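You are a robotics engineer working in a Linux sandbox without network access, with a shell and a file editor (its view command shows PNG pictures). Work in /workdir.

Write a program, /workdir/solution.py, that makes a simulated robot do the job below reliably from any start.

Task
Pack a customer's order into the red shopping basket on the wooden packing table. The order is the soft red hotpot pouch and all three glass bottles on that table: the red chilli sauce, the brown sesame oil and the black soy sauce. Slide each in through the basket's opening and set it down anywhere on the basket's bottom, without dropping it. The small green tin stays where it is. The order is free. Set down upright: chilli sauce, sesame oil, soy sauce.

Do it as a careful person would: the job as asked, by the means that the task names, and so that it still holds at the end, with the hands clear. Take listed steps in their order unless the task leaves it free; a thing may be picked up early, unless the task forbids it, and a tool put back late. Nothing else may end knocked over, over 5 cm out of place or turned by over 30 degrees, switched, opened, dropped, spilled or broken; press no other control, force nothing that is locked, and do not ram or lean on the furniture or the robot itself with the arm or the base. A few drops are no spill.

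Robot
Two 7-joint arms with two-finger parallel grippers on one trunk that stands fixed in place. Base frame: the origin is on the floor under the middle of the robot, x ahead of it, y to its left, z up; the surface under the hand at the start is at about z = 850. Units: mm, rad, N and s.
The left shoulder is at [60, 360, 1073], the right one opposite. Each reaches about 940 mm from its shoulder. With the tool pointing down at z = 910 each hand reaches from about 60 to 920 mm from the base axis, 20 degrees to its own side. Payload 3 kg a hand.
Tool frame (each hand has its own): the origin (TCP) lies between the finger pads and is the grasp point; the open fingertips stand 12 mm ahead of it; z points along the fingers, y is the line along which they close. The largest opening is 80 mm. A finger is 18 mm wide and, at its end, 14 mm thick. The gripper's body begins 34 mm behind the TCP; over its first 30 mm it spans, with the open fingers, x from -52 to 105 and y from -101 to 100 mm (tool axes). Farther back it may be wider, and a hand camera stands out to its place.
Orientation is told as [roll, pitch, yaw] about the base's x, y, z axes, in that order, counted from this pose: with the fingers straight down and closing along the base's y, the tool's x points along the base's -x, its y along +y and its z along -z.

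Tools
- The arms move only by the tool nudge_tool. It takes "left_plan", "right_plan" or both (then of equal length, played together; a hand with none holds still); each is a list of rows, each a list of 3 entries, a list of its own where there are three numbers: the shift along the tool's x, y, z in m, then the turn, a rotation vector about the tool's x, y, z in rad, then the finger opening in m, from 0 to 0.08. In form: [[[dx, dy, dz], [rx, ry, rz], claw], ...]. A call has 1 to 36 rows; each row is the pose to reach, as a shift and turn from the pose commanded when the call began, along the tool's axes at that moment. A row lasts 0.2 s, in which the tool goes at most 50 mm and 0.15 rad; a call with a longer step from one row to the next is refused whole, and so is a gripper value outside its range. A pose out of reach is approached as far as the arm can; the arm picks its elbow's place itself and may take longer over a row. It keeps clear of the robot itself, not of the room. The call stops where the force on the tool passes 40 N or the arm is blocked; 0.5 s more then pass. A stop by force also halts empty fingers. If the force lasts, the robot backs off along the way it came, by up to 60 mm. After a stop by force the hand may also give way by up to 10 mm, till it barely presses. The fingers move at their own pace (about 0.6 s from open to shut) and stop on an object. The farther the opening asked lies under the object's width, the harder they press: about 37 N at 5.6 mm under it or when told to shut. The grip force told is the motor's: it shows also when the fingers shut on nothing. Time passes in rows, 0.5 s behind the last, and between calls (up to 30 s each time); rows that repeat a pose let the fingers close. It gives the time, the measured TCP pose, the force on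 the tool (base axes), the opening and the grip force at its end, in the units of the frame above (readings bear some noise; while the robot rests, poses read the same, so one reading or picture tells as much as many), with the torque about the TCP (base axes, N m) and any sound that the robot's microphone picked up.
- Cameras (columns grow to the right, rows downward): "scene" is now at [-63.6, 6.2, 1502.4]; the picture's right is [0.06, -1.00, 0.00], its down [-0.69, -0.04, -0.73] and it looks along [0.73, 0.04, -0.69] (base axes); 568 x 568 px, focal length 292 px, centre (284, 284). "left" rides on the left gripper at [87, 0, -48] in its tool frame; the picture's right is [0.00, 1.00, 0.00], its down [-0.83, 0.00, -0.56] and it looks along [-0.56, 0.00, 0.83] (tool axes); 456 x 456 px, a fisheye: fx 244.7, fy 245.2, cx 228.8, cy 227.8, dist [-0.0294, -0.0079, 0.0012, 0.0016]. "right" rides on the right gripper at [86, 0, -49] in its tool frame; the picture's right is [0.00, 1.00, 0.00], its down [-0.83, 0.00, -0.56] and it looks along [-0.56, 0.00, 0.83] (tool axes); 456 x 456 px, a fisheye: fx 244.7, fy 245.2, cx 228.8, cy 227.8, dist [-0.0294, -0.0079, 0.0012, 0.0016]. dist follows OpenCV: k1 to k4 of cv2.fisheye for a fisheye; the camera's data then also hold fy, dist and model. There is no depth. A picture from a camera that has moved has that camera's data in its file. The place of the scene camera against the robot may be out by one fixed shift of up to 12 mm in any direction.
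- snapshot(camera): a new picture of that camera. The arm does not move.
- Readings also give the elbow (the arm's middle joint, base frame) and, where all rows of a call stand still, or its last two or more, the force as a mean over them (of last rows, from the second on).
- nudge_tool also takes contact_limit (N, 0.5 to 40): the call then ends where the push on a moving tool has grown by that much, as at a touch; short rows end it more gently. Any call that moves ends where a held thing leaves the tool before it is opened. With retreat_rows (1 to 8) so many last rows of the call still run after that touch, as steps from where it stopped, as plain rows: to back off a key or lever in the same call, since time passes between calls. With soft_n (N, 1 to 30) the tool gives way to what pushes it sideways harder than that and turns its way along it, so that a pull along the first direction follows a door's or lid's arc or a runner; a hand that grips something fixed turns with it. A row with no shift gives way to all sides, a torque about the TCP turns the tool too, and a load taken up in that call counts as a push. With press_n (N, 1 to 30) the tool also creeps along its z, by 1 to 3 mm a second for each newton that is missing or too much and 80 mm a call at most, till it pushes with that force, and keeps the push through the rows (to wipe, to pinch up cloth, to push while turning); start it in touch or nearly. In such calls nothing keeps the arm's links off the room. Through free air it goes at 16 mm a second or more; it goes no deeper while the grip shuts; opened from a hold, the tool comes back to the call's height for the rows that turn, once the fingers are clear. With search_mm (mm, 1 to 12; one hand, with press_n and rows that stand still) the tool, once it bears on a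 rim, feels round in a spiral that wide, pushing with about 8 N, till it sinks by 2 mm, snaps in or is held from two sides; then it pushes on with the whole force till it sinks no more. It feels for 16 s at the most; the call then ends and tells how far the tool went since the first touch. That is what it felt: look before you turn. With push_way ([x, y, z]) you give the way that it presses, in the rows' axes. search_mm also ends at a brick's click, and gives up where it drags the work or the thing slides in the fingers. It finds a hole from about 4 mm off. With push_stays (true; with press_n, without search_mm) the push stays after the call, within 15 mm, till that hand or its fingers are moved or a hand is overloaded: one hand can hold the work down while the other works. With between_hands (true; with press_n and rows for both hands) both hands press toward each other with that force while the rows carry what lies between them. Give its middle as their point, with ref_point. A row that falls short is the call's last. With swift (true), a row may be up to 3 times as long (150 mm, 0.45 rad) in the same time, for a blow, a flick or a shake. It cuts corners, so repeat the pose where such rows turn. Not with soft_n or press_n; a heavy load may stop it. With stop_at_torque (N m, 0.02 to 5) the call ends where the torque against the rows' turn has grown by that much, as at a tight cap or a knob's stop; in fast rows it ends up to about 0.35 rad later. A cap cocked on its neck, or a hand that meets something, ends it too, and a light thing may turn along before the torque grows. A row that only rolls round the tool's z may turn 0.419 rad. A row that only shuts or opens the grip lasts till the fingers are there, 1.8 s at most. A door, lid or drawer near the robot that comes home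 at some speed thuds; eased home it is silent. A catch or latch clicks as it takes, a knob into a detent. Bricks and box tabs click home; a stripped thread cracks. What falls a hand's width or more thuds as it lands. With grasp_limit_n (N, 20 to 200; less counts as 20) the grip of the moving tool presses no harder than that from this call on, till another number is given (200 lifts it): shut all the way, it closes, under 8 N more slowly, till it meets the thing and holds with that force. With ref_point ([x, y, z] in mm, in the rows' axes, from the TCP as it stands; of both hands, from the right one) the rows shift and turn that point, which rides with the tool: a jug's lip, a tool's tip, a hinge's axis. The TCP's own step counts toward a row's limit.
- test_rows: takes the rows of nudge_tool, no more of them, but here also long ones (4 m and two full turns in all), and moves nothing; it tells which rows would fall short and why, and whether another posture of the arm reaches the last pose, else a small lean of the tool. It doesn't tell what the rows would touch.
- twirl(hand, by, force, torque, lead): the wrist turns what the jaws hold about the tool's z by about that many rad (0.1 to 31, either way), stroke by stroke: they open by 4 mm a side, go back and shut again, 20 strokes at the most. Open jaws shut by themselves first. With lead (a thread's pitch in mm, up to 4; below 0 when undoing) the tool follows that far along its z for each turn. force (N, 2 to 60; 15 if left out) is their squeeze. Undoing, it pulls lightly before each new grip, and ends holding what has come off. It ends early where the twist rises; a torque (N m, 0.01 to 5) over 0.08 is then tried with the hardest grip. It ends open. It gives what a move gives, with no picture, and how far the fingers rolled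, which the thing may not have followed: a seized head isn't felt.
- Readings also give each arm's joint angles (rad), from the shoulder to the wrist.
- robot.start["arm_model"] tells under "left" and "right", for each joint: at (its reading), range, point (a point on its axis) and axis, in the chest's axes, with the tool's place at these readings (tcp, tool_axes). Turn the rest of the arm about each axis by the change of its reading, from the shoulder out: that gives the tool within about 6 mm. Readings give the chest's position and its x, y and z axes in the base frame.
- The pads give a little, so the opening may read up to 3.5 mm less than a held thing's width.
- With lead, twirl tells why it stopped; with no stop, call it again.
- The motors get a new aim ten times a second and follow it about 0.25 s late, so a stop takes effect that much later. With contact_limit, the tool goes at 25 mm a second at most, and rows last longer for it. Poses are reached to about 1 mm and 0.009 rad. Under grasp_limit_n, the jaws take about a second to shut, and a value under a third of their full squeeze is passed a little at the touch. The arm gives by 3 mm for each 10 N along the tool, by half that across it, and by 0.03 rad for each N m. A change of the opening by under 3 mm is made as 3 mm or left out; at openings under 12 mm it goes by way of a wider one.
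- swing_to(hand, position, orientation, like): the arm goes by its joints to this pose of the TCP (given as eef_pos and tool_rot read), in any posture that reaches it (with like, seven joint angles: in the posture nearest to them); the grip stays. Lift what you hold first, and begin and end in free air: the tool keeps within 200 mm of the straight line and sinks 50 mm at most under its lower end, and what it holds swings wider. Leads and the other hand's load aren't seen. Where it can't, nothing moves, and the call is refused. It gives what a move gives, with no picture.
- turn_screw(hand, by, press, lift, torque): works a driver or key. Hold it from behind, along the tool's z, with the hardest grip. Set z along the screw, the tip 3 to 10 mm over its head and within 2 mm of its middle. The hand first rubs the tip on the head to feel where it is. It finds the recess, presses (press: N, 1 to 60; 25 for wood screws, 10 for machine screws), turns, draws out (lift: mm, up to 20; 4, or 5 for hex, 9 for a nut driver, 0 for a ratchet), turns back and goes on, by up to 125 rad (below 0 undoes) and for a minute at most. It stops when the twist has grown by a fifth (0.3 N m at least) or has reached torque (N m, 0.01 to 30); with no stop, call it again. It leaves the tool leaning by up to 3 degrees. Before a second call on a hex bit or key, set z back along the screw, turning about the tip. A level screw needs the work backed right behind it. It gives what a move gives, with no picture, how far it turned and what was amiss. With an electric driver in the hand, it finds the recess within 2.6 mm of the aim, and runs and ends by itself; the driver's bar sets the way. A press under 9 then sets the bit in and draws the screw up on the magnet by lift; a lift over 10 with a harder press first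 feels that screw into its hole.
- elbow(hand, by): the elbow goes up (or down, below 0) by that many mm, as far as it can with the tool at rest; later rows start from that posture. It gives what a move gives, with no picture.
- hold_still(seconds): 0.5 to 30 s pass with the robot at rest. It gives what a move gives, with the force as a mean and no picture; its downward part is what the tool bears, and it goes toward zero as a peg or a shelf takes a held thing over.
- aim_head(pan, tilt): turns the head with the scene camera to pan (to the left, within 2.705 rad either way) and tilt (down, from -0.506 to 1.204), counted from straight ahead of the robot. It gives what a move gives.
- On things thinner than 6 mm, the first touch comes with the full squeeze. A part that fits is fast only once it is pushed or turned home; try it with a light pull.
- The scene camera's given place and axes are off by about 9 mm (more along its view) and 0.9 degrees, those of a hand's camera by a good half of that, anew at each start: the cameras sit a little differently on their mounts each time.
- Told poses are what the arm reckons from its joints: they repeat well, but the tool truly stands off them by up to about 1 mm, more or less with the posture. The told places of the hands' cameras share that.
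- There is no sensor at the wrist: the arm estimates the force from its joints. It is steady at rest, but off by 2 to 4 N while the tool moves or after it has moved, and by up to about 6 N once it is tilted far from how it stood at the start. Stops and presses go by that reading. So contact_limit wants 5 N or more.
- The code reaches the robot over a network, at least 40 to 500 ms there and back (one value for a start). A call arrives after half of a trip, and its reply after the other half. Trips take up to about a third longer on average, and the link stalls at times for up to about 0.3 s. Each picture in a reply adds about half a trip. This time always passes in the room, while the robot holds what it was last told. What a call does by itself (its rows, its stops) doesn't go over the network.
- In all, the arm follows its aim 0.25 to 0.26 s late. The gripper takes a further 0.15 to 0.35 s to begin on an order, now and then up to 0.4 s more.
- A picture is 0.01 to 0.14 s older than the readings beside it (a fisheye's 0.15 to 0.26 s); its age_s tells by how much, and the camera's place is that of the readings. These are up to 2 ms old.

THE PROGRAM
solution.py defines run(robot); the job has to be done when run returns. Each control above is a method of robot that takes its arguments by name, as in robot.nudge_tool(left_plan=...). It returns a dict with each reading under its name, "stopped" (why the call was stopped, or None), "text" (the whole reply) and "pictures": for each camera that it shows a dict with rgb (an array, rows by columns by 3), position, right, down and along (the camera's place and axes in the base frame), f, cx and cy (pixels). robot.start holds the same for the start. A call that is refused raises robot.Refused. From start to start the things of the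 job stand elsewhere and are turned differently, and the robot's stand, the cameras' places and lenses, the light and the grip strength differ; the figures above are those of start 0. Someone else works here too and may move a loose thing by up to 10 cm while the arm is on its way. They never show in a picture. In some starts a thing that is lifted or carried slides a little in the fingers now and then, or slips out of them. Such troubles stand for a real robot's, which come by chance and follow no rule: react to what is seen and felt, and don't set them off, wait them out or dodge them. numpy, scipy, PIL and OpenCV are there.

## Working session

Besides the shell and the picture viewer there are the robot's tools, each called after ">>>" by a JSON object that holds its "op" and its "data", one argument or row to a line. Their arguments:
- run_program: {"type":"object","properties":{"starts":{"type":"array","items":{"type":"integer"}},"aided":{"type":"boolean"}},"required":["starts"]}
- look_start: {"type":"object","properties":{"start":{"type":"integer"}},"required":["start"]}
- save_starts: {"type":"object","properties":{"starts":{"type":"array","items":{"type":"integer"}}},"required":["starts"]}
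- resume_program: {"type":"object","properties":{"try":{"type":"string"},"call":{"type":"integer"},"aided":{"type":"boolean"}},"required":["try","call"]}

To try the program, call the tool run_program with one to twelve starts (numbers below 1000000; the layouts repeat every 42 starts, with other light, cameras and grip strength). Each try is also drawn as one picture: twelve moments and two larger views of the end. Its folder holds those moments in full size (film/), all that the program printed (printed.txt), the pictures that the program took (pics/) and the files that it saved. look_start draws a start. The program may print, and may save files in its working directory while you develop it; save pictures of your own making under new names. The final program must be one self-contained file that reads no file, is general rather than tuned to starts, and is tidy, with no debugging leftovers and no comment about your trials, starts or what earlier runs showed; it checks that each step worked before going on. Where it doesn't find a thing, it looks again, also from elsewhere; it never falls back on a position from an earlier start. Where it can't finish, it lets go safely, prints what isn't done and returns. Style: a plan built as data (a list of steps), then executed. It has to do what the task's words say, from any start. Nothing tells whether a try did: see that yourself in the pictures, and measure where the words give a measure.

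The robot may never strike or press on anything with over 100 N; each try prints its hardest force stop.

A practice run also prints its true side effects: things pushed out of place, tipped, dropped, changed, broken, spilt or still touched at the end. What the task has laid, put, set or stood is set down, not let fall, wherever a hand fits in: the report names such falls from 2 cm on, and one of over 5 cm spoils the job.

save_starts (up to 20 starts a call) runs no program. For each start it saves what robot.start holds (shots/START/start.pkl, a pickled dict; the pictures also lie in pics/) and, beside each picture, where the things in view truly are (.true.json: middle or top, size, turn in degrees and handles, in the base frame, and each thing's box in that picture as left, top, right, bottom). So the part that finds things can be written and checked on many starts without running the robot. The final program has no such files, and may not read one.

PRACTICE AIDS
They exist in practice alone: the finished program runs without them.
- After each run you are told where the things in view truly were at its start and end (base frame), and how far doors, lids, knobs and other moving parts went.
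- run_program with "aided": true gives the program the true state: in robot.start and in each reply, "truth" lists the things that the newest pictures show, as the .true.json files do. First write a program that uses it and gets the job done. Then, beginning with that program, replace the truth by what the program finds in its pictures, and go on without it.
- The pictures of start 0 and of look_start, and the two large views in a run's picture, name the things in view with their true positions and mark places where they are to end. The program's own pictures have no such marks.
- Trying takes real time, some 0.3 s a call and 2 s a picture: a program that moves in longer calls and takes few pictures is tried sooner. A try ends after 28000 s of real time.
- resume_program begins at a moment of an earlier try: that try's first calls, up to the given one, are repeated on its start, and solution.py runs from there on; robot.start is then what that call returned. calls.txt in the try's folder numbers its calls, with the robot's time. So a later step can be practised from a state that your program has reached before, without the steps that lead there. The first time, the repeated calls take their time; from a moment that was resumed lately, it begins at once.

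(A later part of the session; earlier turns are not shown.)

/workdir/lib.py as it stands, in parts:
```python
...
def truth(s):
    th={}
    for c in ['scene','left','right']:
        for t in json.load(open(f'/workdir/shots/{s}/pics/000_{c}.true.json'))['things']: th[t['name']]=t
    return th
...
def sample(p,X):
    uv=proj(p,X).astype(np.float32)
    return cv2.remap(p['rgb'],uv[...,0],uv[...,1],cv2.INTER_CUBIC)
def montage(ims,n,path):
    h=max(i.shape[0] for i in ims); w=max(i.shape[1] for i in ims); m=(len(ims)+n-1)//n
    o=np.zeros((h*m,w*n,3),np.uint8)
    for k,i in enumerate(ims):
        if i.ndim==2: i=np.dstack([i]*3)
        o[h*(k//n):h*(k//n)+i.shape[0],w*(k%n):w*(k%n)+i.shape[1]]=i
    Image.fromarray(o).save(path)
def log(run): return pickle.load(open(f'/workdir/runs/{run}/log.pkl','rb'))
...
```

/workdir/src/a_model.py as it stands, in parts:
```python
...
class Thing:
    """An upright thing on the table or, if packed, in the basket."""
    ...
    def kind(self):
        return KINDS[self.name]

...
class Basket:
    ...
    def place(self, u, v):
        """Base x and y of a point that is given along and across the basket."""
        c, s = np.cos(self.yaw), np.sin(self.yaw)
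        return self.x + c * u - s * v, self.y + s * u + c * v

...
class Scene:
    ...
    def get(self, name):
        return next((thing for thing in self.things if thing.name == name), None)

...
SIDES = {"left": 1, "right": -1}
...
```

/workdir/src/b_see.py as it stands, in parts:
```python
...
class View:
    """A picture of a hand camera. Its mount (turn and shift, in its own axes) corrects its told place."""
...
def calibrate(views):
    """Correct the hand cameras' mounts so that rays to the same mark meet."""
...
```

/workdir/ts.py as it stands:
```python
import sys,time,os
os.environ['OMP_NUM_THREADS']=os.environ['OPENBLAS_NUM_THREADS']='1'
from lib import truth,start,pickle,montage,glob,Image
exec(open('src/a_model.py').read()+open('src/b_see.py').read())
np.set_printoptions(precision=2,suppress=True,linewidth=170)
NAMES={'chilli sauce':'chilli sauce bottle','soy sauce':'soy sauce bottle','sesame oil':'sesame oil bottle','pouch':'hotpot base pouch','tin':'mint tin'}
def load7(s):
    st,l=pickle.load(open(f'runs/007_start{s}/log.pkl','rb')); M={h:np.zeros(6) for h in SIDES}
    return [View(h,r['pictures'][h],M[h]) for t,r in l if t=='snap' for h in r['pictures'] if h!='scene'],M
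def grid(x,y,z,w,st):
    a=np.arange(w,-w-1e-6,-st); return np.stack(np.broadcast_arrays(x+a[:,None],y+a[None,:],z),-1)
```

View /workdir/v/a.png

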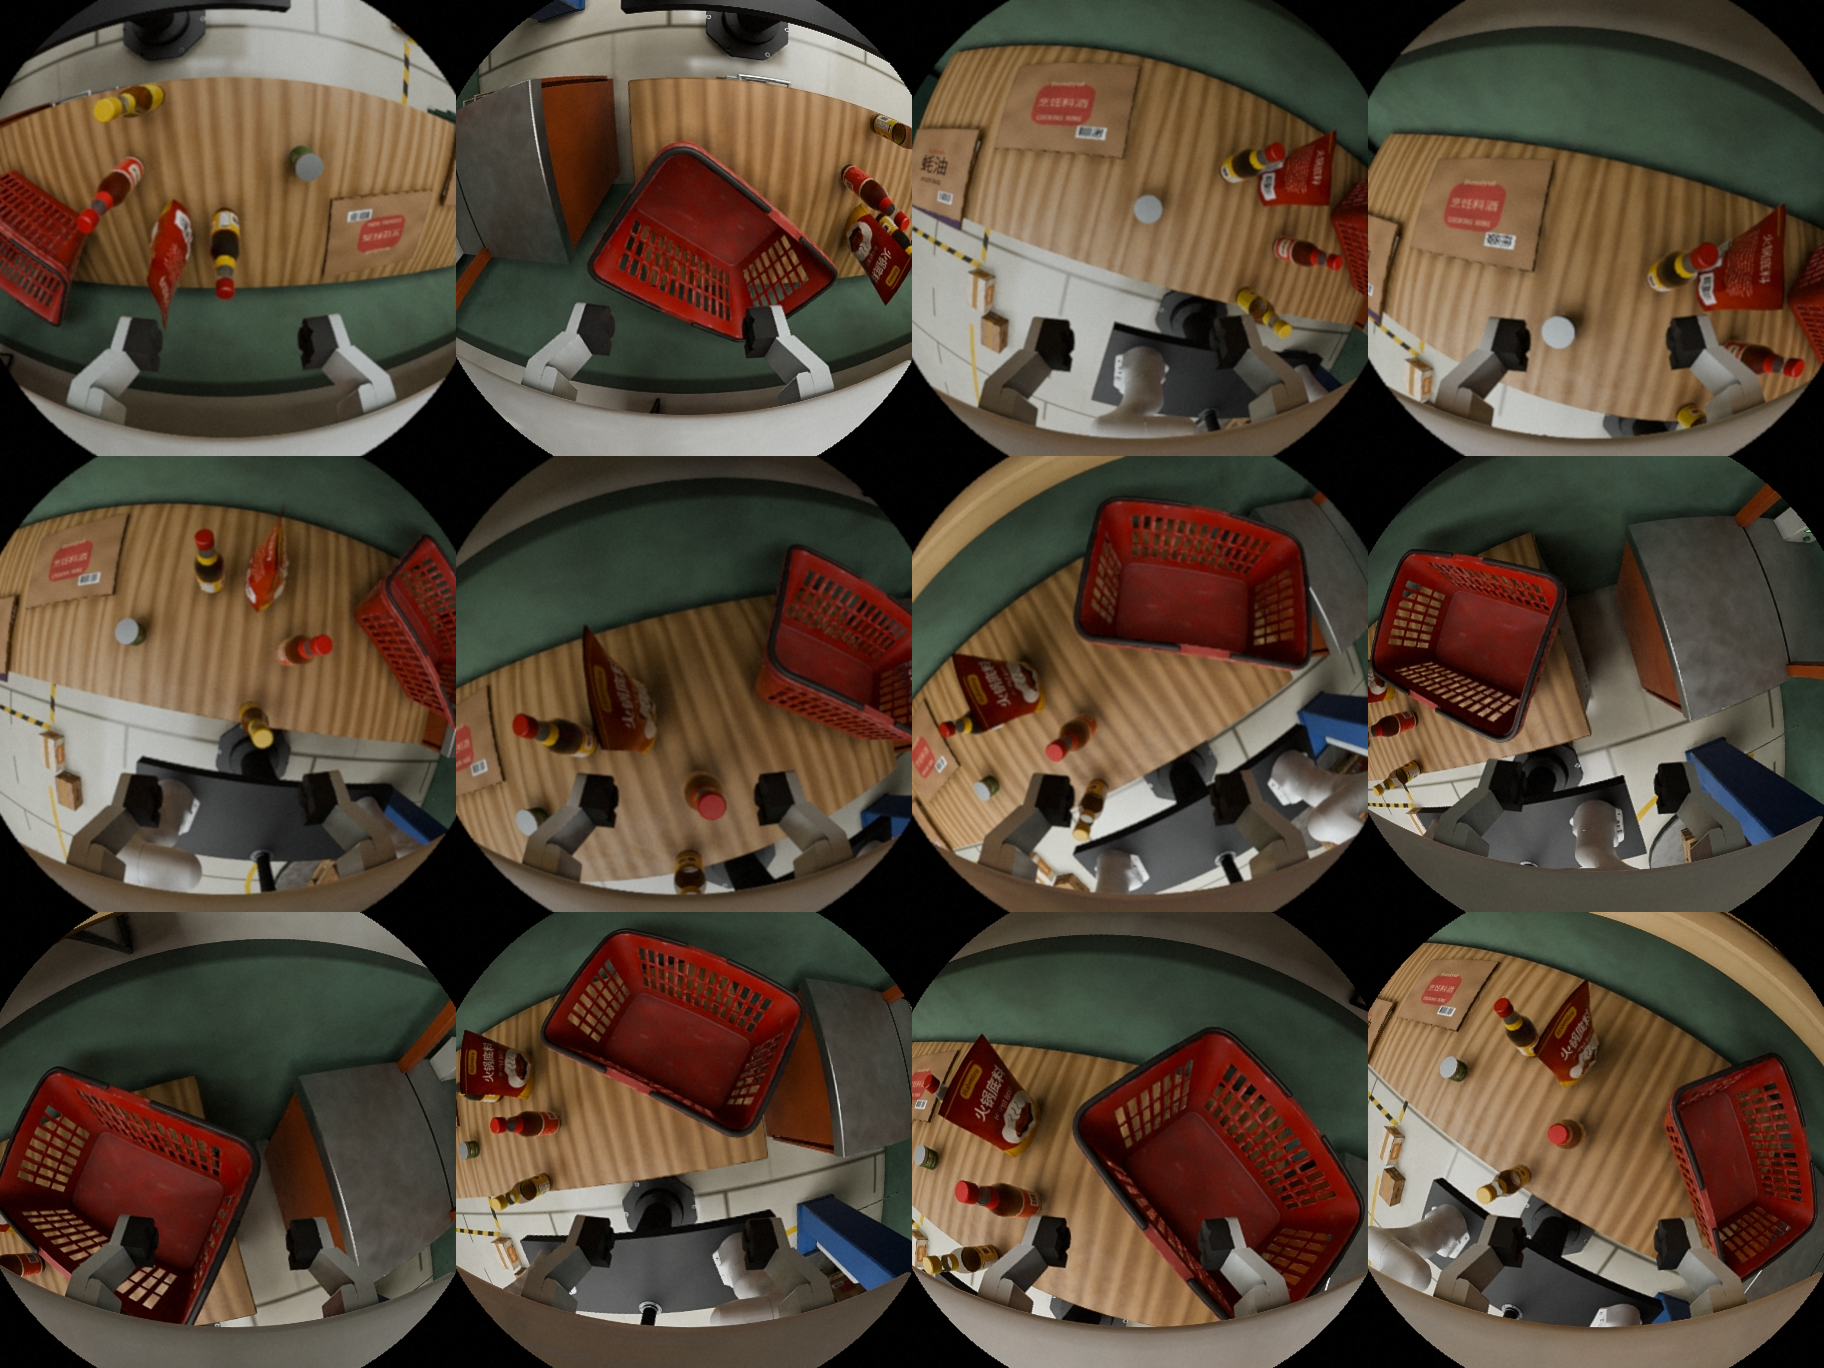

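View /workdir/v/b.png

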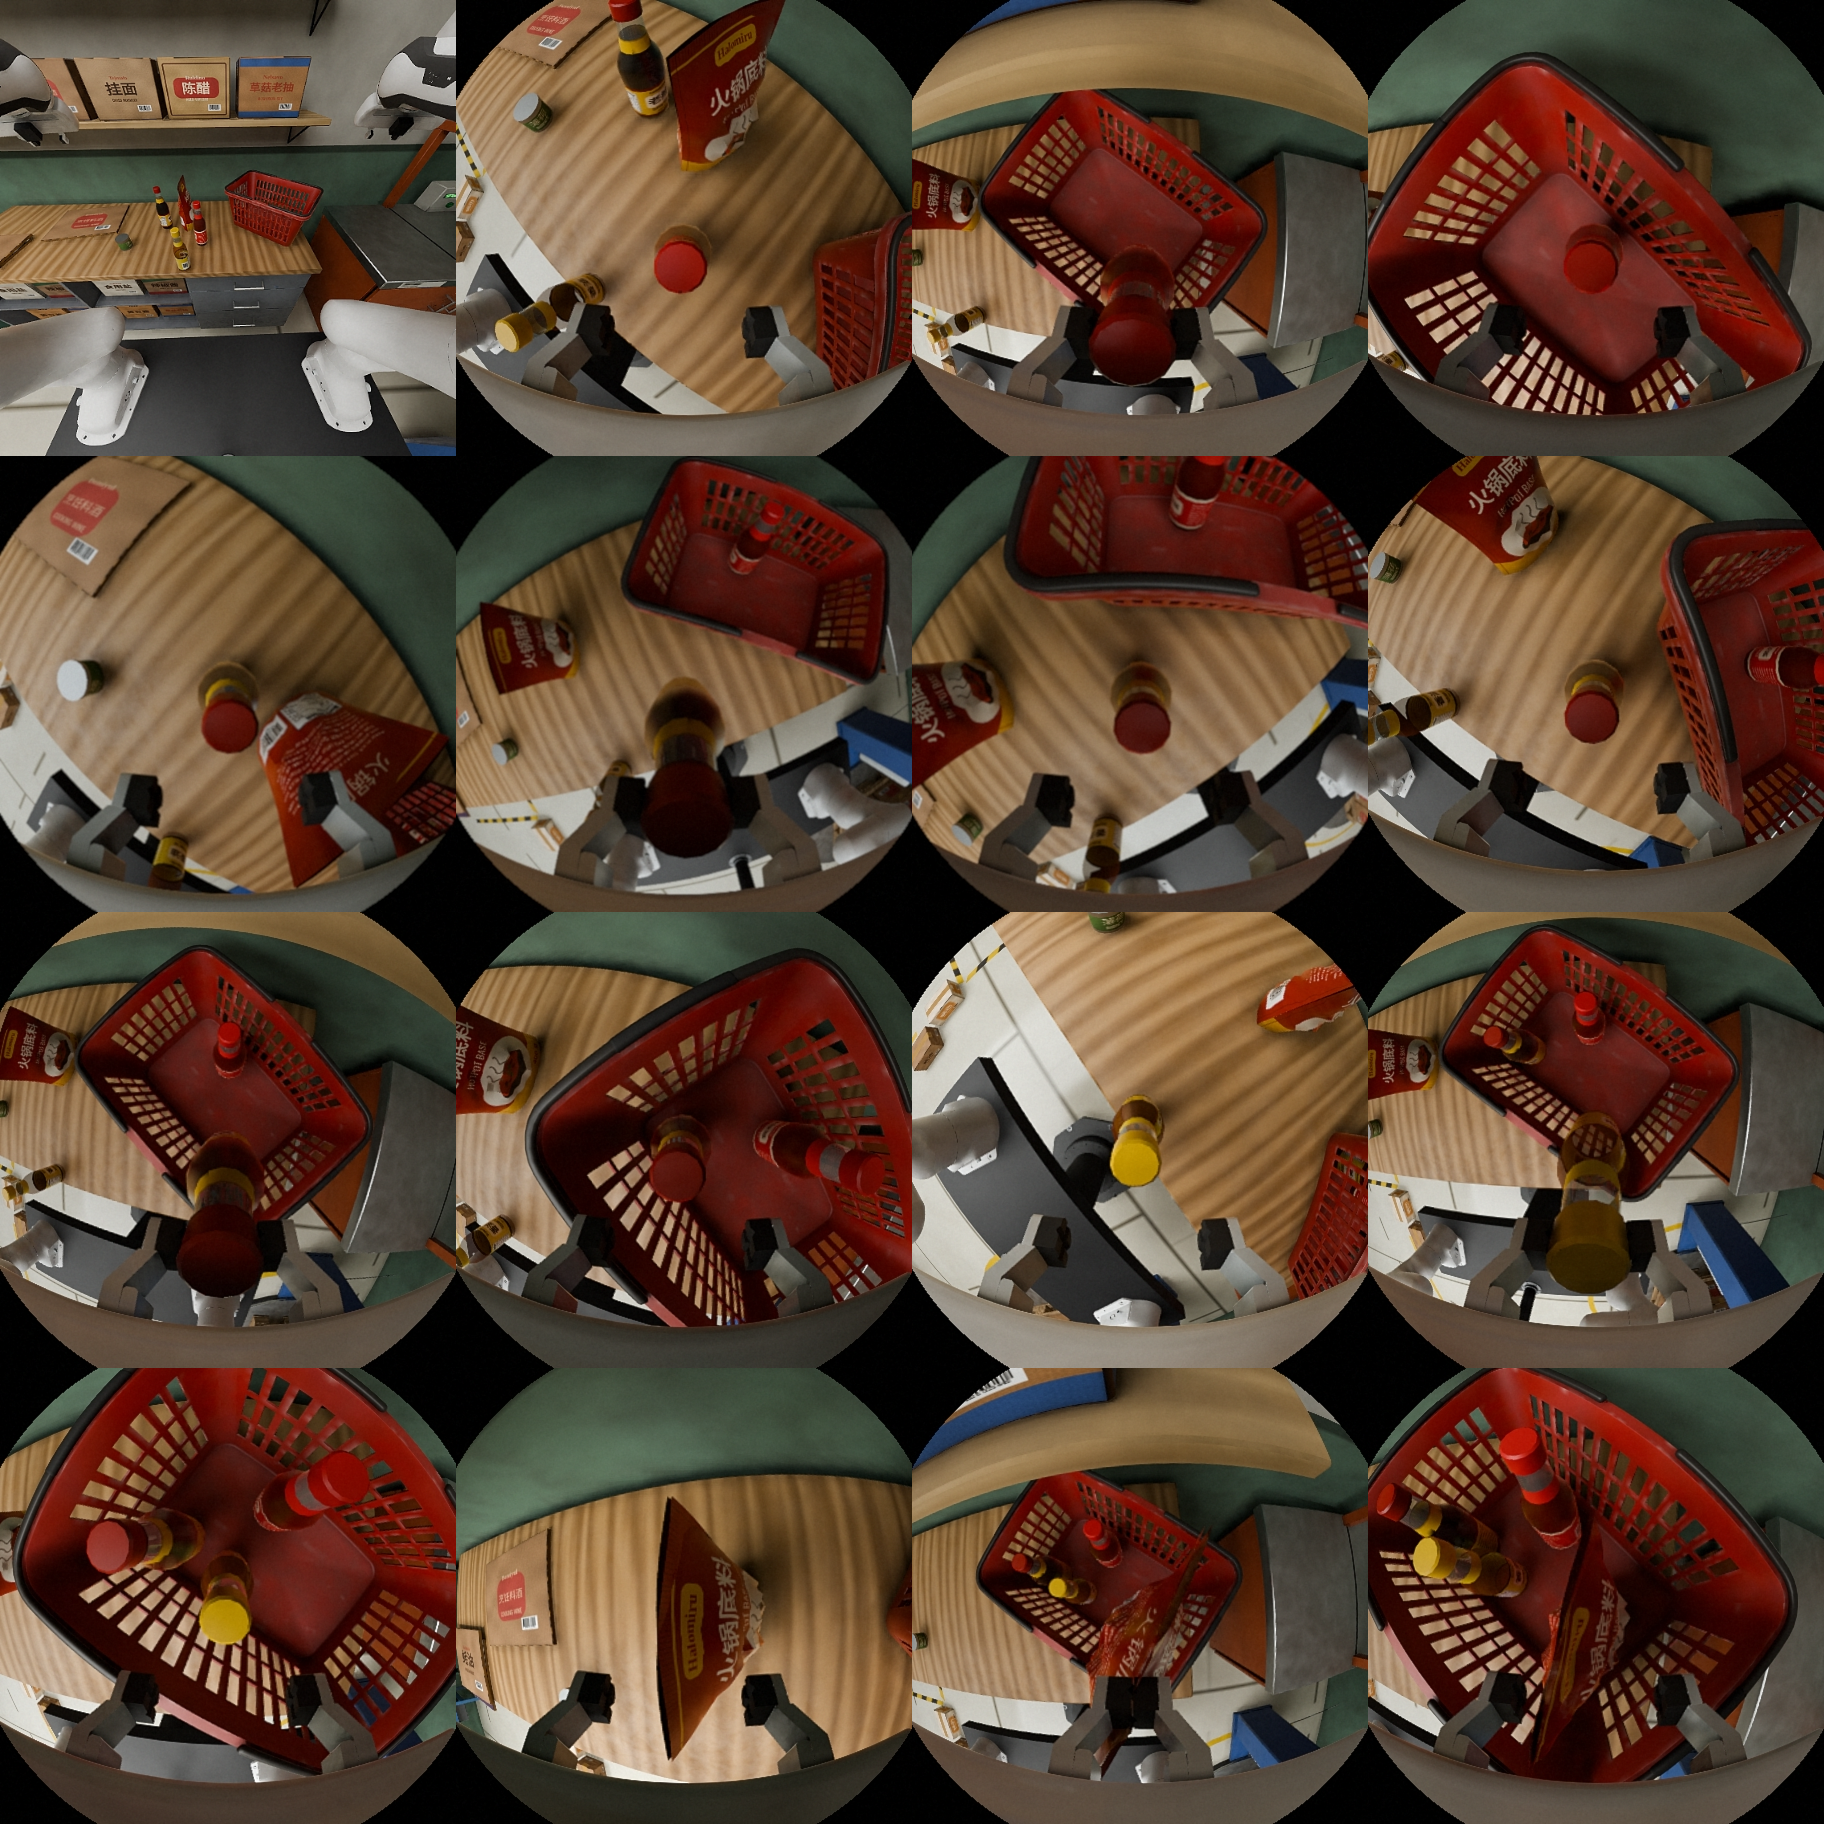

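```bash
cd /workdir && cat > ds.py <<'EOF'
# datasets: survey views with calibrated mounts and truth
from ts import *
from lib import log
import pickle
NEAR={2,3,8,10,13,14,15,16,17,18,19,22,23,24}
def true_scene(s):
    th=truth(s); b=th['shopping basket']
    return Scene(980. if s in NEAR else 1030.,Basket(*b['centre'][:2],np.radians(b['yaw'])),tuple(Thing(n,*th[t]['centre'][:2],np.radians(th[t]['yaw']) if n=='pouch' else 0.) for n,t in NAMES.items()))
RUNS=['010_start%d'%s for s in (5,6,8,9,10,11,14,15,16,17)]+['007_start%d'%s for s in (0,4,25,26,29)]
def pics(run):
    st,l=log(run)
    if run.startswith('007'): return [(h,r['pictures'][h]) for t,r in l if t=='snap' for h in r['pictures'] if h!='scene']
    return [(k['camera'],r['pictures'][k['camera']]) for n,k,r in l if n=='snapshot' and k['camera']!='scene']
if __name__=='__main__':
    cal={}
    for run in RUNS:
        M={h:np.zeros(6) for h in SIDES}; P=pics(run); V=[View(h,p,M[h]) for h,p in (P if run[2]=='7' else P[:12])]
        print(run,calibrate(V),M['left']*[1e3,1e3,1e3,1,1,1],M['right']*[1e3,1e3,1e3,1,1,1]); cal[run]=M
    pickle.dump(cal,open('cal.pkl','wb'))
EOF
python3 ds.py
cat > t9.py <<'EOF'
from ds import *
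cal=pickle.load(open('cal.pkl','rb'))
for run in RUNS[:]:
    sc=true_scene(int(run.split('start')[1])); V=[View(h,p,cal[run][h]) for h,p in pics(run)[:12]]
    for hand in SIDES:
        o=''
        def col(P):
            c=[]
            for v in V:
                if v.hand==hand: c.append(v.sample(v.rgb,P)[v.sample(v.free,P)>0])
            c=np.concatenate(c).astype(float)
            if not len(c): return np.full(3,np.nan)
            l=np.log(c+8); return np.median(np.c_[l[:,0]-l[:,1],l[:,1]-l[:,2],l[:,0]],axis=0)
        w=col(grid(700,250,850,240,10)); o+='wood %5.2f %5.2f %.1f'%tuple(w)
        for n in ('chilli sauce','sesame oil','tin'):
            t=sc.get(n); o+=' |%s %5.2f %5.2f %4.1f'%(n[:3],*(col(grid(t.x,t.y,850+t.kind.height,9,2))-w))
        t=sc.get('pouch'); o+=' |pou %5.2f %5.2f %4.1f'%(*(col(grid(t.x,t.y,1070,9,2))-w),)
        b=sc.basket; u=np.linspace(-100,100,20); P=np.array([np.c_[np.c_[b.place(s*208+0*u,u)],1086+0*u] for s in (-1,1)]); o+=' |han %5.2f %5.2f %4.1f'%(*(col(P)-w),)
        o+=' |wall %5.2f %5.2f %4.1f'%(*(col(grid(sc.back+60,250,850,30,3))-w),)
        print(run[9:].ljust(2),hand[0],o)
EOF
python3 t9.py
```

```text
010_start5 1117 [-3.34  5.97  2.34  4.13 -2.6  -4.45] [-9.23 10.65 -3.14 -2.62 -2.   -2.02]
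010_start6 885 [ 4.78 -1.94  4.26  4.    5.38 -5.79] [ 0.6   6.53 -0.03  1.39 -3.12  7.12]
010_start8 722 [ 1.56  5.82  7.5   1.36 -2.16  3.8 ] [ 1.26  3.55 -6.03 -0.74  1.12  2.07]
010_start9 896 [-1.64  5.22 -1.87 -0.03  5.35  2.26] [-9.39  1.16  0.33  0.21  0.36  2.52]
010_start10 875 [-0.73  7.68 -2.87  1.62  0.24 -1.51] [-6.54 -1.25 14.84  2.14  2.25 -1.24]
010_start11 1137 [-2.16 -1.48 -7.91  0.8  -3.94 -3.94] [ 4.14 -6.25 -2.23  2.13  0.38 -0.54]
010_start14 972 [ -0.3   16.81  -2.68   0.64   3.77 -11.82] [ 7.73 15.3  11.83 -0.85  1.91 -2.81]
010_start15 1031 [-2.37  4.19  1.06  5.72  2.19  7.3 ] [ 6.31 10.1   1.76  2.9   5.14 -6.99]
010_start16 808 [-3.78 -1.75 -5.55  3.98  4.8  -0.64] [ 1.2  -0.31  2.51  2.47  0.05  5.48]
010_start17 1134 [ 2.27  0.38 -3.7   3.76 -0.22  8.11] [-5.49  6.92 -0.3   3.77  5.34  9.69]
007_start0 1409 [-8.94  8.95  5.66  1.52  8.    2.95] [-3.29 -4.05 -2.49 -3.41  3.23  2.74]
007_start4 1486 [-0.46  1.34 -2.96 -0.87 -6.42 -3.  ] [-6.46  5.78  4.46 -0.05 -4.53  4.14]
007_start25 1508 [-0.98 12.03 -0.28  3.65  0.81 -6.32] [ 4.22  2.31  6.39 -3.21  0.34  3.5 ]
007_start26 1365 [ 2.91 -1.74 -1.9  -0.26 -4.86 -1.06] [ 6.12  1.76 -4.03  1.27 -2.96 -4.71]
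007_start29 1149 [ 1.36 -1.18 -0.02  5.53  1.08 -8.99] [  3.61   2.55 -15.92  -2.35  -3.59   1.06]
5  l wood  0.34  0.50 4.9 |chi  1.35  0.19  0.2 |ses -0.11  0.33  0.3 |tin -0.31 -0.48  0.1 |pou  0.53  0.64 -0.1 |han -0.11 -0.38 -1.2 |wall -0.49 -0.28 -0.6
5  r wood  0.34  0.43 4.6 |chi  0.77 -0.17  0.6 |ses -0.19 -0.03  0.6 |tin -0.35 -0.43  0.5 |pou  0.33 -0.15 -0.2 |han -0.21 -0.34 -1.0 |wall -0.53 -0.25 -0.3
6  l wood  0.29  0.35 5.0 |chi  1.23  0.12  0.2 |ses -0.10  0.22  0.3 |tin -0.28 -0.33 -0.2 |pou  0.41  0.70 -0.1 |han -0.11 -0.29 -1.0 |wall -0.08 -0.13 -0.8
6  r wood  0.33  0.29 4.9 |chi  0.95  0.03  0.3 |ses -0.13  0.31  0.3 |tin -0.31 -0.26 -0.1 |pou  0.32 -0.06 -0.4 |han -0.15 -0.20 -1.1 |wall  0.01 -0.11 -0.6
8  l wood  0.29  0.49 4.8 |chi  1.49  0.16  0.2 |ses -0.13  0.10  0.5 |tin -0.32 -0.49  0.2 |pou  0.32 -0.06 -0.2 |han  0.02 -0.34 -1.4 |wall -0.51 -0.30 -0.7
8  r wood  0.31  0.43 4.8 |chi  0.83 -0.14  0.4 |ses -0.17  0.04  0.6 |tin -0.33 -0.41  0.3 |pou  0.87  0.59 -0.5 |han -0.21 -0.31 -1.2 |wall -0.53 -0.23 -0.5
9  l wood  0.29  0.40 5.0 |chi  1.57 -0.01  0.1 |ses -0.03  2.11  0.2 |tin -0.28 -0.42 -0.0 |pou  0.33 -0.19 -0.1 |han  0.12 -0.34 -1.2 |wall -0.45 -0.25 -0.7
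9  r wood  0.28  0.38 5.0 |chi  1.25  0.00  0.2 |ses -0.04  2.07  0.2 |tin -0.28 -0.38 -0.0 |pou  0.73  0.43 -0.7 |han -0.21 -0.35 -1.3 |wall -0.47 -0.22 -0.7
10 l wood  0.37  0.47 4.9 |chi  0.75 -0.36  0.4 |ses -0.07  0.91  0.4 |tin -0.30 -0.44  0.4 |pou  0.35  0.02 -0.3 |han -0.02 -0.36 -1.3 |wall -0.50 -0.27 -0.6
10 r wood  0.34  0.41 4.7 |chi  0.24 -0.35  0.6 |ses -0.12  0.30  0.6 |tin -0.24 -0.36  0.5 |pou  0.30  0.99 -0.2 |han -0.13 -0.29 -0.9 |wall -0.53 -0.25 -0.4
11 l wood  0.31  0.49 5.1 |chi  1.37  0.36  0.2 |ses -0.07  0.98  0.3 |tin -0.29 -0.45 -0.0 |pou  0.35 -0.01 -0.2 |han -0.16 -0.38 -1.2 |wall -0.46 -0.24 -0.8
11 r wood  0.34  0.45 4.9 |chi  1.18  0.14  0.3 |ses -0.10  0.55  0.4 |tin -0.32 -0.42  0.1 |pou  0.53  0.84 -0.5 |han -0.23 -0.35 -1.1 |wall -0.47 -0.22 -0.7
14 l wood  0.37  0.54 4.9 |chi  0.68 -0.36  0.4 |ses -0.14  0.39  0.4 |tin -0.36 -0.51  0.3 |pou  0.33  0.35  0.4 |han -0.17 -0.39 -1.0 |wall -0.51 -0.31 -0.5
14 r wood  0.88  0.46 4.7 |chi -0.20 -0.35  0.6 |ses -0.63  0.06  0.6 |tin -0.80 -0.42  0.4 |pou -0.27  0.16  0.6 |han -0.61 -0.30 -0.9 |wall -0.94 -0.22 -0.3
15 l wood  0.41  0.72 5.0 |chi  1.29  0.46  0.3 |ses -0.11  0.49  0.4 |tin -0.32 -0.61  0.2 |pou  0.32 -0.04 -0.2 |han -0.13 -0.47 -1.2 |wall -0.48 -0.37 -0.6
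15 r wood  0.46  0.66 4.7 |chi  0.88 -0.01  0.5 |ses -0.16  0.09  0.6 |tin -0.35 -0.53  0.4 |pou  0.40  0.62 -0.3 |han -0.20 -0.40 -1.0 |wall -0.51 -0.30 -0.4
16 l wood  0.23  0.40 5.0 |chi  1.24 -0.12  0.2 |ses -0.04  1.08  0.3 |tin -0.27 -0.42  0.1 |pou  0.33 -0.20 -0.1 |han -0.09 -0.34 -1.2 |wall -0.46 -0.24 -0.6
16 r wood  0.21  0.31 5.0 |chi  0.78 -0.18  0.3 |ses -0.07  0.30  0.3 |tin -0.25 -0.32  0.2 |pou  0.49  0.89 -0.5 |han -0.20 -0.28 -1.0 |wall -0.44 -0.17 -0.4
17 l wood  0.29  0.49 5.0 |chi  0.96 -0.13  0.3 |ses -0.08  0.51  0.3 |tin -0.27 -0.43 -0.1 |pou  0.31  0.69 -0.2 |han -0.06 -0.32 -1.2 |wall -0.43 -0.22 -0.8
17 r wood  0.35  0.48 5.0 |chi  0.30 -0.38  0.5 |ses -0.11  0.45  0.5 |tin -0.29 -0.40  0.1 |pou  0.36  0.99 -0.2 |han -0.17 -0.33 -1.0 |wall -0.46 -0.21 -0.7
0  l wood  0.32  0.51 5.0 |chi  1.42  0.39  0.1 |ses -0.13  0.10  0.3 |tin -0.31 -0.48  0.1 |pou  0.48  0.58  0.2 |han -0.08 -0.33 -1.4 |wall -0.49 -0.28 -0.7
0  r wood  0.34  0.47 5.0 |chi  1.08  0.05  0.2 |ses -0.16 -0.03  0.4 |tin -0.32 -0.44  0.1 |pou  1.15  0.67  0.2 |han -0.23 -0.36 -1.3 |wall -0.49 -0.24 -0.7
4  l wood  0.34  0.54 5.0 |chi  1.67  0.26  0.1 |ses -0.06  2.06  0.2 |tin -0.29 -0.45 -0.4 |pou  0.37 -0.21 -0.3 |han  0.02 -0.38 -1.0 |wall -0.44 -0.27 -0.9
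4  r wood  0.33  0.49 4.9 |chi  1.66  0.20  0.1 |ses -0.06  1.65  0.2 |tin -0.30 -0.40 -0.3 |pou  0.44  0.53 -0.9 |han -0.17 -0.34 -1.4 |wall -0.20 -0.17 -1.1
25 l wood  0.29  0.44 5.2 |chi  0.92  0.03  0.1 |ses -0.09  0.17  0.2 |tin -0.23 -0.34 -0.2 |pou  0.32 -0.19 -0.0 |han  0.07 -0.21 -1.0 |wall -0.40 -0.18 -0.6
25 r wood  0.30  0.36 5.2 |chi  0.88 -0.01  0.2 |ses -0.10  0.16  0.2 |tin -0.28 -0.32 -0.1 |pou  0.42  1.06 -0.5 |han -0.09 -0.22 -1.2 |wall -0.03 -0.12 -0.6
26 l wood  0.30  0.43 5.1 |chi  0.97 -0.20  0.3 |ses -0.06  1.19  0.3 |tin -0.28 -0.41 -0.1 |pou  0.34 -0.22 -0.0 |han  0.20 -0.32 -0.9 |wall -0.44 -0.25 -0.7
26 r wood  0.26  0.35 4.8 |chi  0.57 -0.30  0.4 |ses -0.08  0.58  0.4 |tin -0.29 -0.38  0.1 |pou  0.42  0.46 -0.5 |han -0.13 -0.32 -1.3 |wall -0.48 -0.22 -0.6
29 l wood  0.36  0.54 5.0 |chi  1.09  0.08  0.3 |ses -0.16  0.05  0.4 |tin -0.33 -0.49  0.3 |pou  0.53  0.56 -0.2 |han -0.14 -0.35 -1.1 |wall -0.50 -0.27 -0.6
29 r wood  0.91  0.43 4.5 |chi  0.15 -0.14  0.7 |ses -0.70  0.11  0.8 |tin -0.88 -0.35  0.5 |pou -0.17  0.99  0.1 |han -0.77 -0.27 -0.5 |wall  0.15 -0.08  0.3
```

```bash
cd /workdir && cat > t10.py <<'EOF'
from ds import *
cal=pickle.load(open('cal.pkl','rb'))
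ims=[]
for run in ['010_start6','007_start4','007_start25','007_start29','010_start8','010_start14']:
    sc=true_scene(int(run.split('start')[1])); V=[View(h,p,cal[run][h]) for h,p in pics(run)[:12]]
    P=grid(750,200,850,700,2.5)[100:-100]; S=[];
    for v in V:
        im=v.sample(v.rgb,P).astype(float); im[v.sample(v.free,P)==0]=np.nan; S.append(im)
    im=np.nan_to_num(np.nanmedian(S,axis=0)).astype(np.uint8)
    r=int((1450-sc.back)/2.5)-100; im[r,::6]=(0,255,255); ims.append(im)
montage(ims,3,'v/a.png')
EOF
python3 t10.py 2>/dev/null
```

```text
(no output)
```

View /workdir/v/a.png

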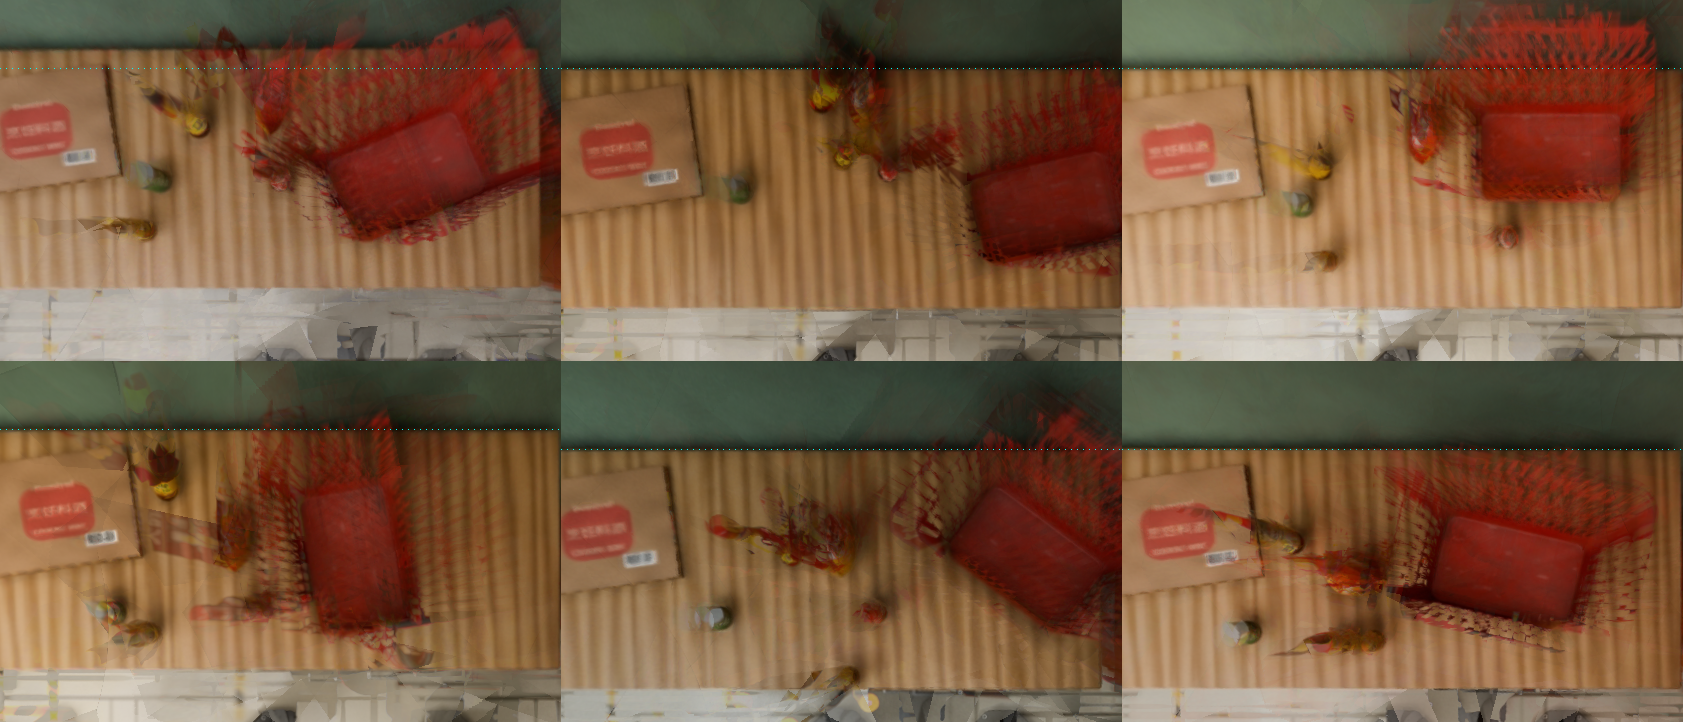

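```bash
cd /workdir && python3 -c "
from lib import *
for s in range(30):
    th=truth(s); b=th.get('shopping basket')
    print(s,[(n[6:9],t['centre'][:2],t['yaw']) for n,t in th.items() if 'carton' in n and t['centre'][2]>1400][:3], b and (b['centre'][:2],b['yaw']), sorted(set(n for n in th if not any(k in n for k in ('carton','basket','bottle','pouch','tin')))))
"
```

```text
0 [('dar', [900.0, -200.0], -91.0), ('noo', [900.0, 360.0], -86.0)] ([713.0, -265.0], -144.0) []
1 [] ([688.0, -176.0], -45.0) ['packing table third bay top drawer']
2 [('dar', [850.0, -250.0], -91.0)] ([634.0, -303.0], 166.0) []
3 [] ([680.0, -255.0], 64.0) []
4 [('noo', [900.0, 310.0], -86.0), ('vin', [900.0, 30.0], -91.0), ('dar', [900.0, -250.0], -91.0)] ([679.0, -307.0], -77.0) []
5 [('dar', [900.0, -200.0], -91.0)] ([716.0, -242.0], 83.0) []
6 [] ([755.0, -113.0], 113.0) []
7 [] ([727.0, -305.0], 103.0) []
8 [('dar', [850.0, -200.0], -91.0), ('vin', [850.0, 80.0], -91.0)] ([703.0, -258.0], -127.0) []
9 [('noo', [900.0, 260.0], -86.0)] ([653.0, -348.0], 6.0) []
10 [('dar', [850.0, -250.0], -91.0), ('vin', [850.0, 30.0], -91.0)] ([619.0, -268.0], -142.0) []
11 [] ([746.0, -266.0], -7.0) []
12 [('dar', [900.0, -300.0], -91.0), ('vin', [900.0, -20.0], -91.0)] ([709.0, -278.0], 46.0) []
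13 [('noo', [850.0, 310.0], -86.0), ('dar', [850.0, -250.0], -91.0)] ([661.0, -237.0], 23.0) ['packing table third bay top drawer']
14 [('vin', [850.0, 30.0], -91.0), ('dar', [850.0, -250.0], -91.0)] ([670.0, -62.0], 77.0) []
15 [] ([583.0, -282.0], -102.0) ['packing table third bay top drawer']
16 [('noo', [850.0, 310.0], -86.0), ('dar', [850.0, -250.0], -91.0), ('vin', [850.0, 30.0], -91.0)] ([692.0, -307.0], -35.0) ['packing table third bay top drawer']
17 [('noo', [900.0, 310.0], -86.0)] ([619.0, -248.0], 52.0) []
18 [('vin', [850.0, 30.0], -91.0), ('noo', [850.0, 310.0], -86.0)] ([655.0, -369.0], -179.0) []
19 [] ([610.0, -264.0], 89.0) []
20 [] None []
21 [] ([723.0, -192.0], -26.0) ['packing table third bay top drawer']
22 [('noo', [850.0, 310.0], -86.0), ('dar', [850.0, -250.0], -91.0)] ([658.0, -171.0], -110.0) ['packing table third bay top drawer']
23 [('dar', [850.0, -250.0], -91.0)] ([656.0, -254.0], -26.0) []
24 [('dar', [850.0, -200.0], -91.0), ('noo', [850.0, 360.0], -86.0), ('vin', [850.0, 80.0], -91.0)] ([588.0, -254.0], 82.0) []
25 [('dar', [900.0, -250.0], -91.0)] ([805.0, -170.0], 90.0) []
26 [('noo', [900.0, 260.0], -86.0), ('vin', [900.0, -20.0], -91.0)] ([690.0, -335.0], 90.0) []
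27 [] ([740.0, -133.0], 77.0) ['packing table third bay top drawer']
28 [] ([722.0, -344.0], -104.0) []
29 [] ([699.0, 19.0], -170.0) []
```

```bash
cd /workdir && cat > e1.py <<'EOF'
from ds import *
cal=pickle.load(open('cal.pkl','rb'))
BACK={5:1030,6:1080,8:980,9:1030,10:980,11:1030,14:980,15:980,16:980,17:1030,0:1030,4:1030,25:1030,26:1030,29:1030}
def ramp(v,a,b): return np.clip((v-a)/(b-a),0,1)
def prep(v):
    l=np.log(v.rgb.astype(np.float32)+8); a,b=l[...,0]-l[...,1]-0.02,l[...,1]-l[...,2]-0.02
    lum=np.log(v.rgb.astype(np.float32).mean(2)+8)
    v.tones=np.dstack([a,0.5*b,0.6*lum]).astype(np.float32)
    hue,ch=np.degrees(np.arctan2(b,a)),np.hypot(a,b)
    v.col={'red':np.maximum(ramp(hue,42,30)*ramp(a,.3,.5),ramp(a,.55,.8)),
      'yellow':ramp(hue,60,70)*ramp(hue,110,95)*ramp(ch,.25,.4),
      'grey':ramp(ch,.25,.12)*ramp(lum,4,4.4),
      'dark':ramp(lum,4.3,3.9)*ramp(a,.7,.4),
      'green':ramp(a,.1,-.05)*ramp(b,.05,.15)}
    return v
def views(run,sel=slice(0,12)): return [prep(View(h,p,cal[run][h])) for h,p in pics(run)[sel]]
def top(V,level,centre,reach,step,colour,g0=0.035):
    ax=np.arange(-round(reach/step),round(reach/step)+1)*step
    P=np.stack(np.broadcast_arrays(centre[0]+ax[:,None],centre[1]+ax,level),-1); tot=0; wt=0
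    for v in V:
        m=v.sample(v.free,P).astype(np.float32); t=cv2.GaussianBlur(v.sample(v.tones,P),(0,0),0.8)
        gx,gy=np.gradient(t,step,axis=(0,1)); n=(gx*gx+gy*gy).sum(2)+g0**2
        tot=tot+m[...,None]*np.dstack([(gx*gx-gy*gy).sum(2)/n,(2*gx*gy).sum(2)/n,v.sample(v.col[colour].astype(np.float32),P)]); wt=wt+m
    return (tot/(wt[...,None]+.3)).astype(np.float32),wt
def show(M):
    e=np.hypot(M[...,0],M[...,1]); return (np.clip(np.dstack([M[...,2],e,e]),0,1)*255).astype(np.uint8)[::-1,::-1]
if __name__=='__main__':
    ims=[]
    for run in sys.argv[1:]:
        V=views(run)
        for lv,c in ((1120,'red'),(1100,'red'),(1086,'yellow')):
            ims.append(show(top(V,lv,(700,100),580,2,c)[0])[90:-90])
    montage(ims,3,'v/a.png')
EOF
time python3 e1.py 010_start8 007_start4 010_start15
```

```text
real	0m12.241s
user	0m11.832s
sys	0m0.797s
```

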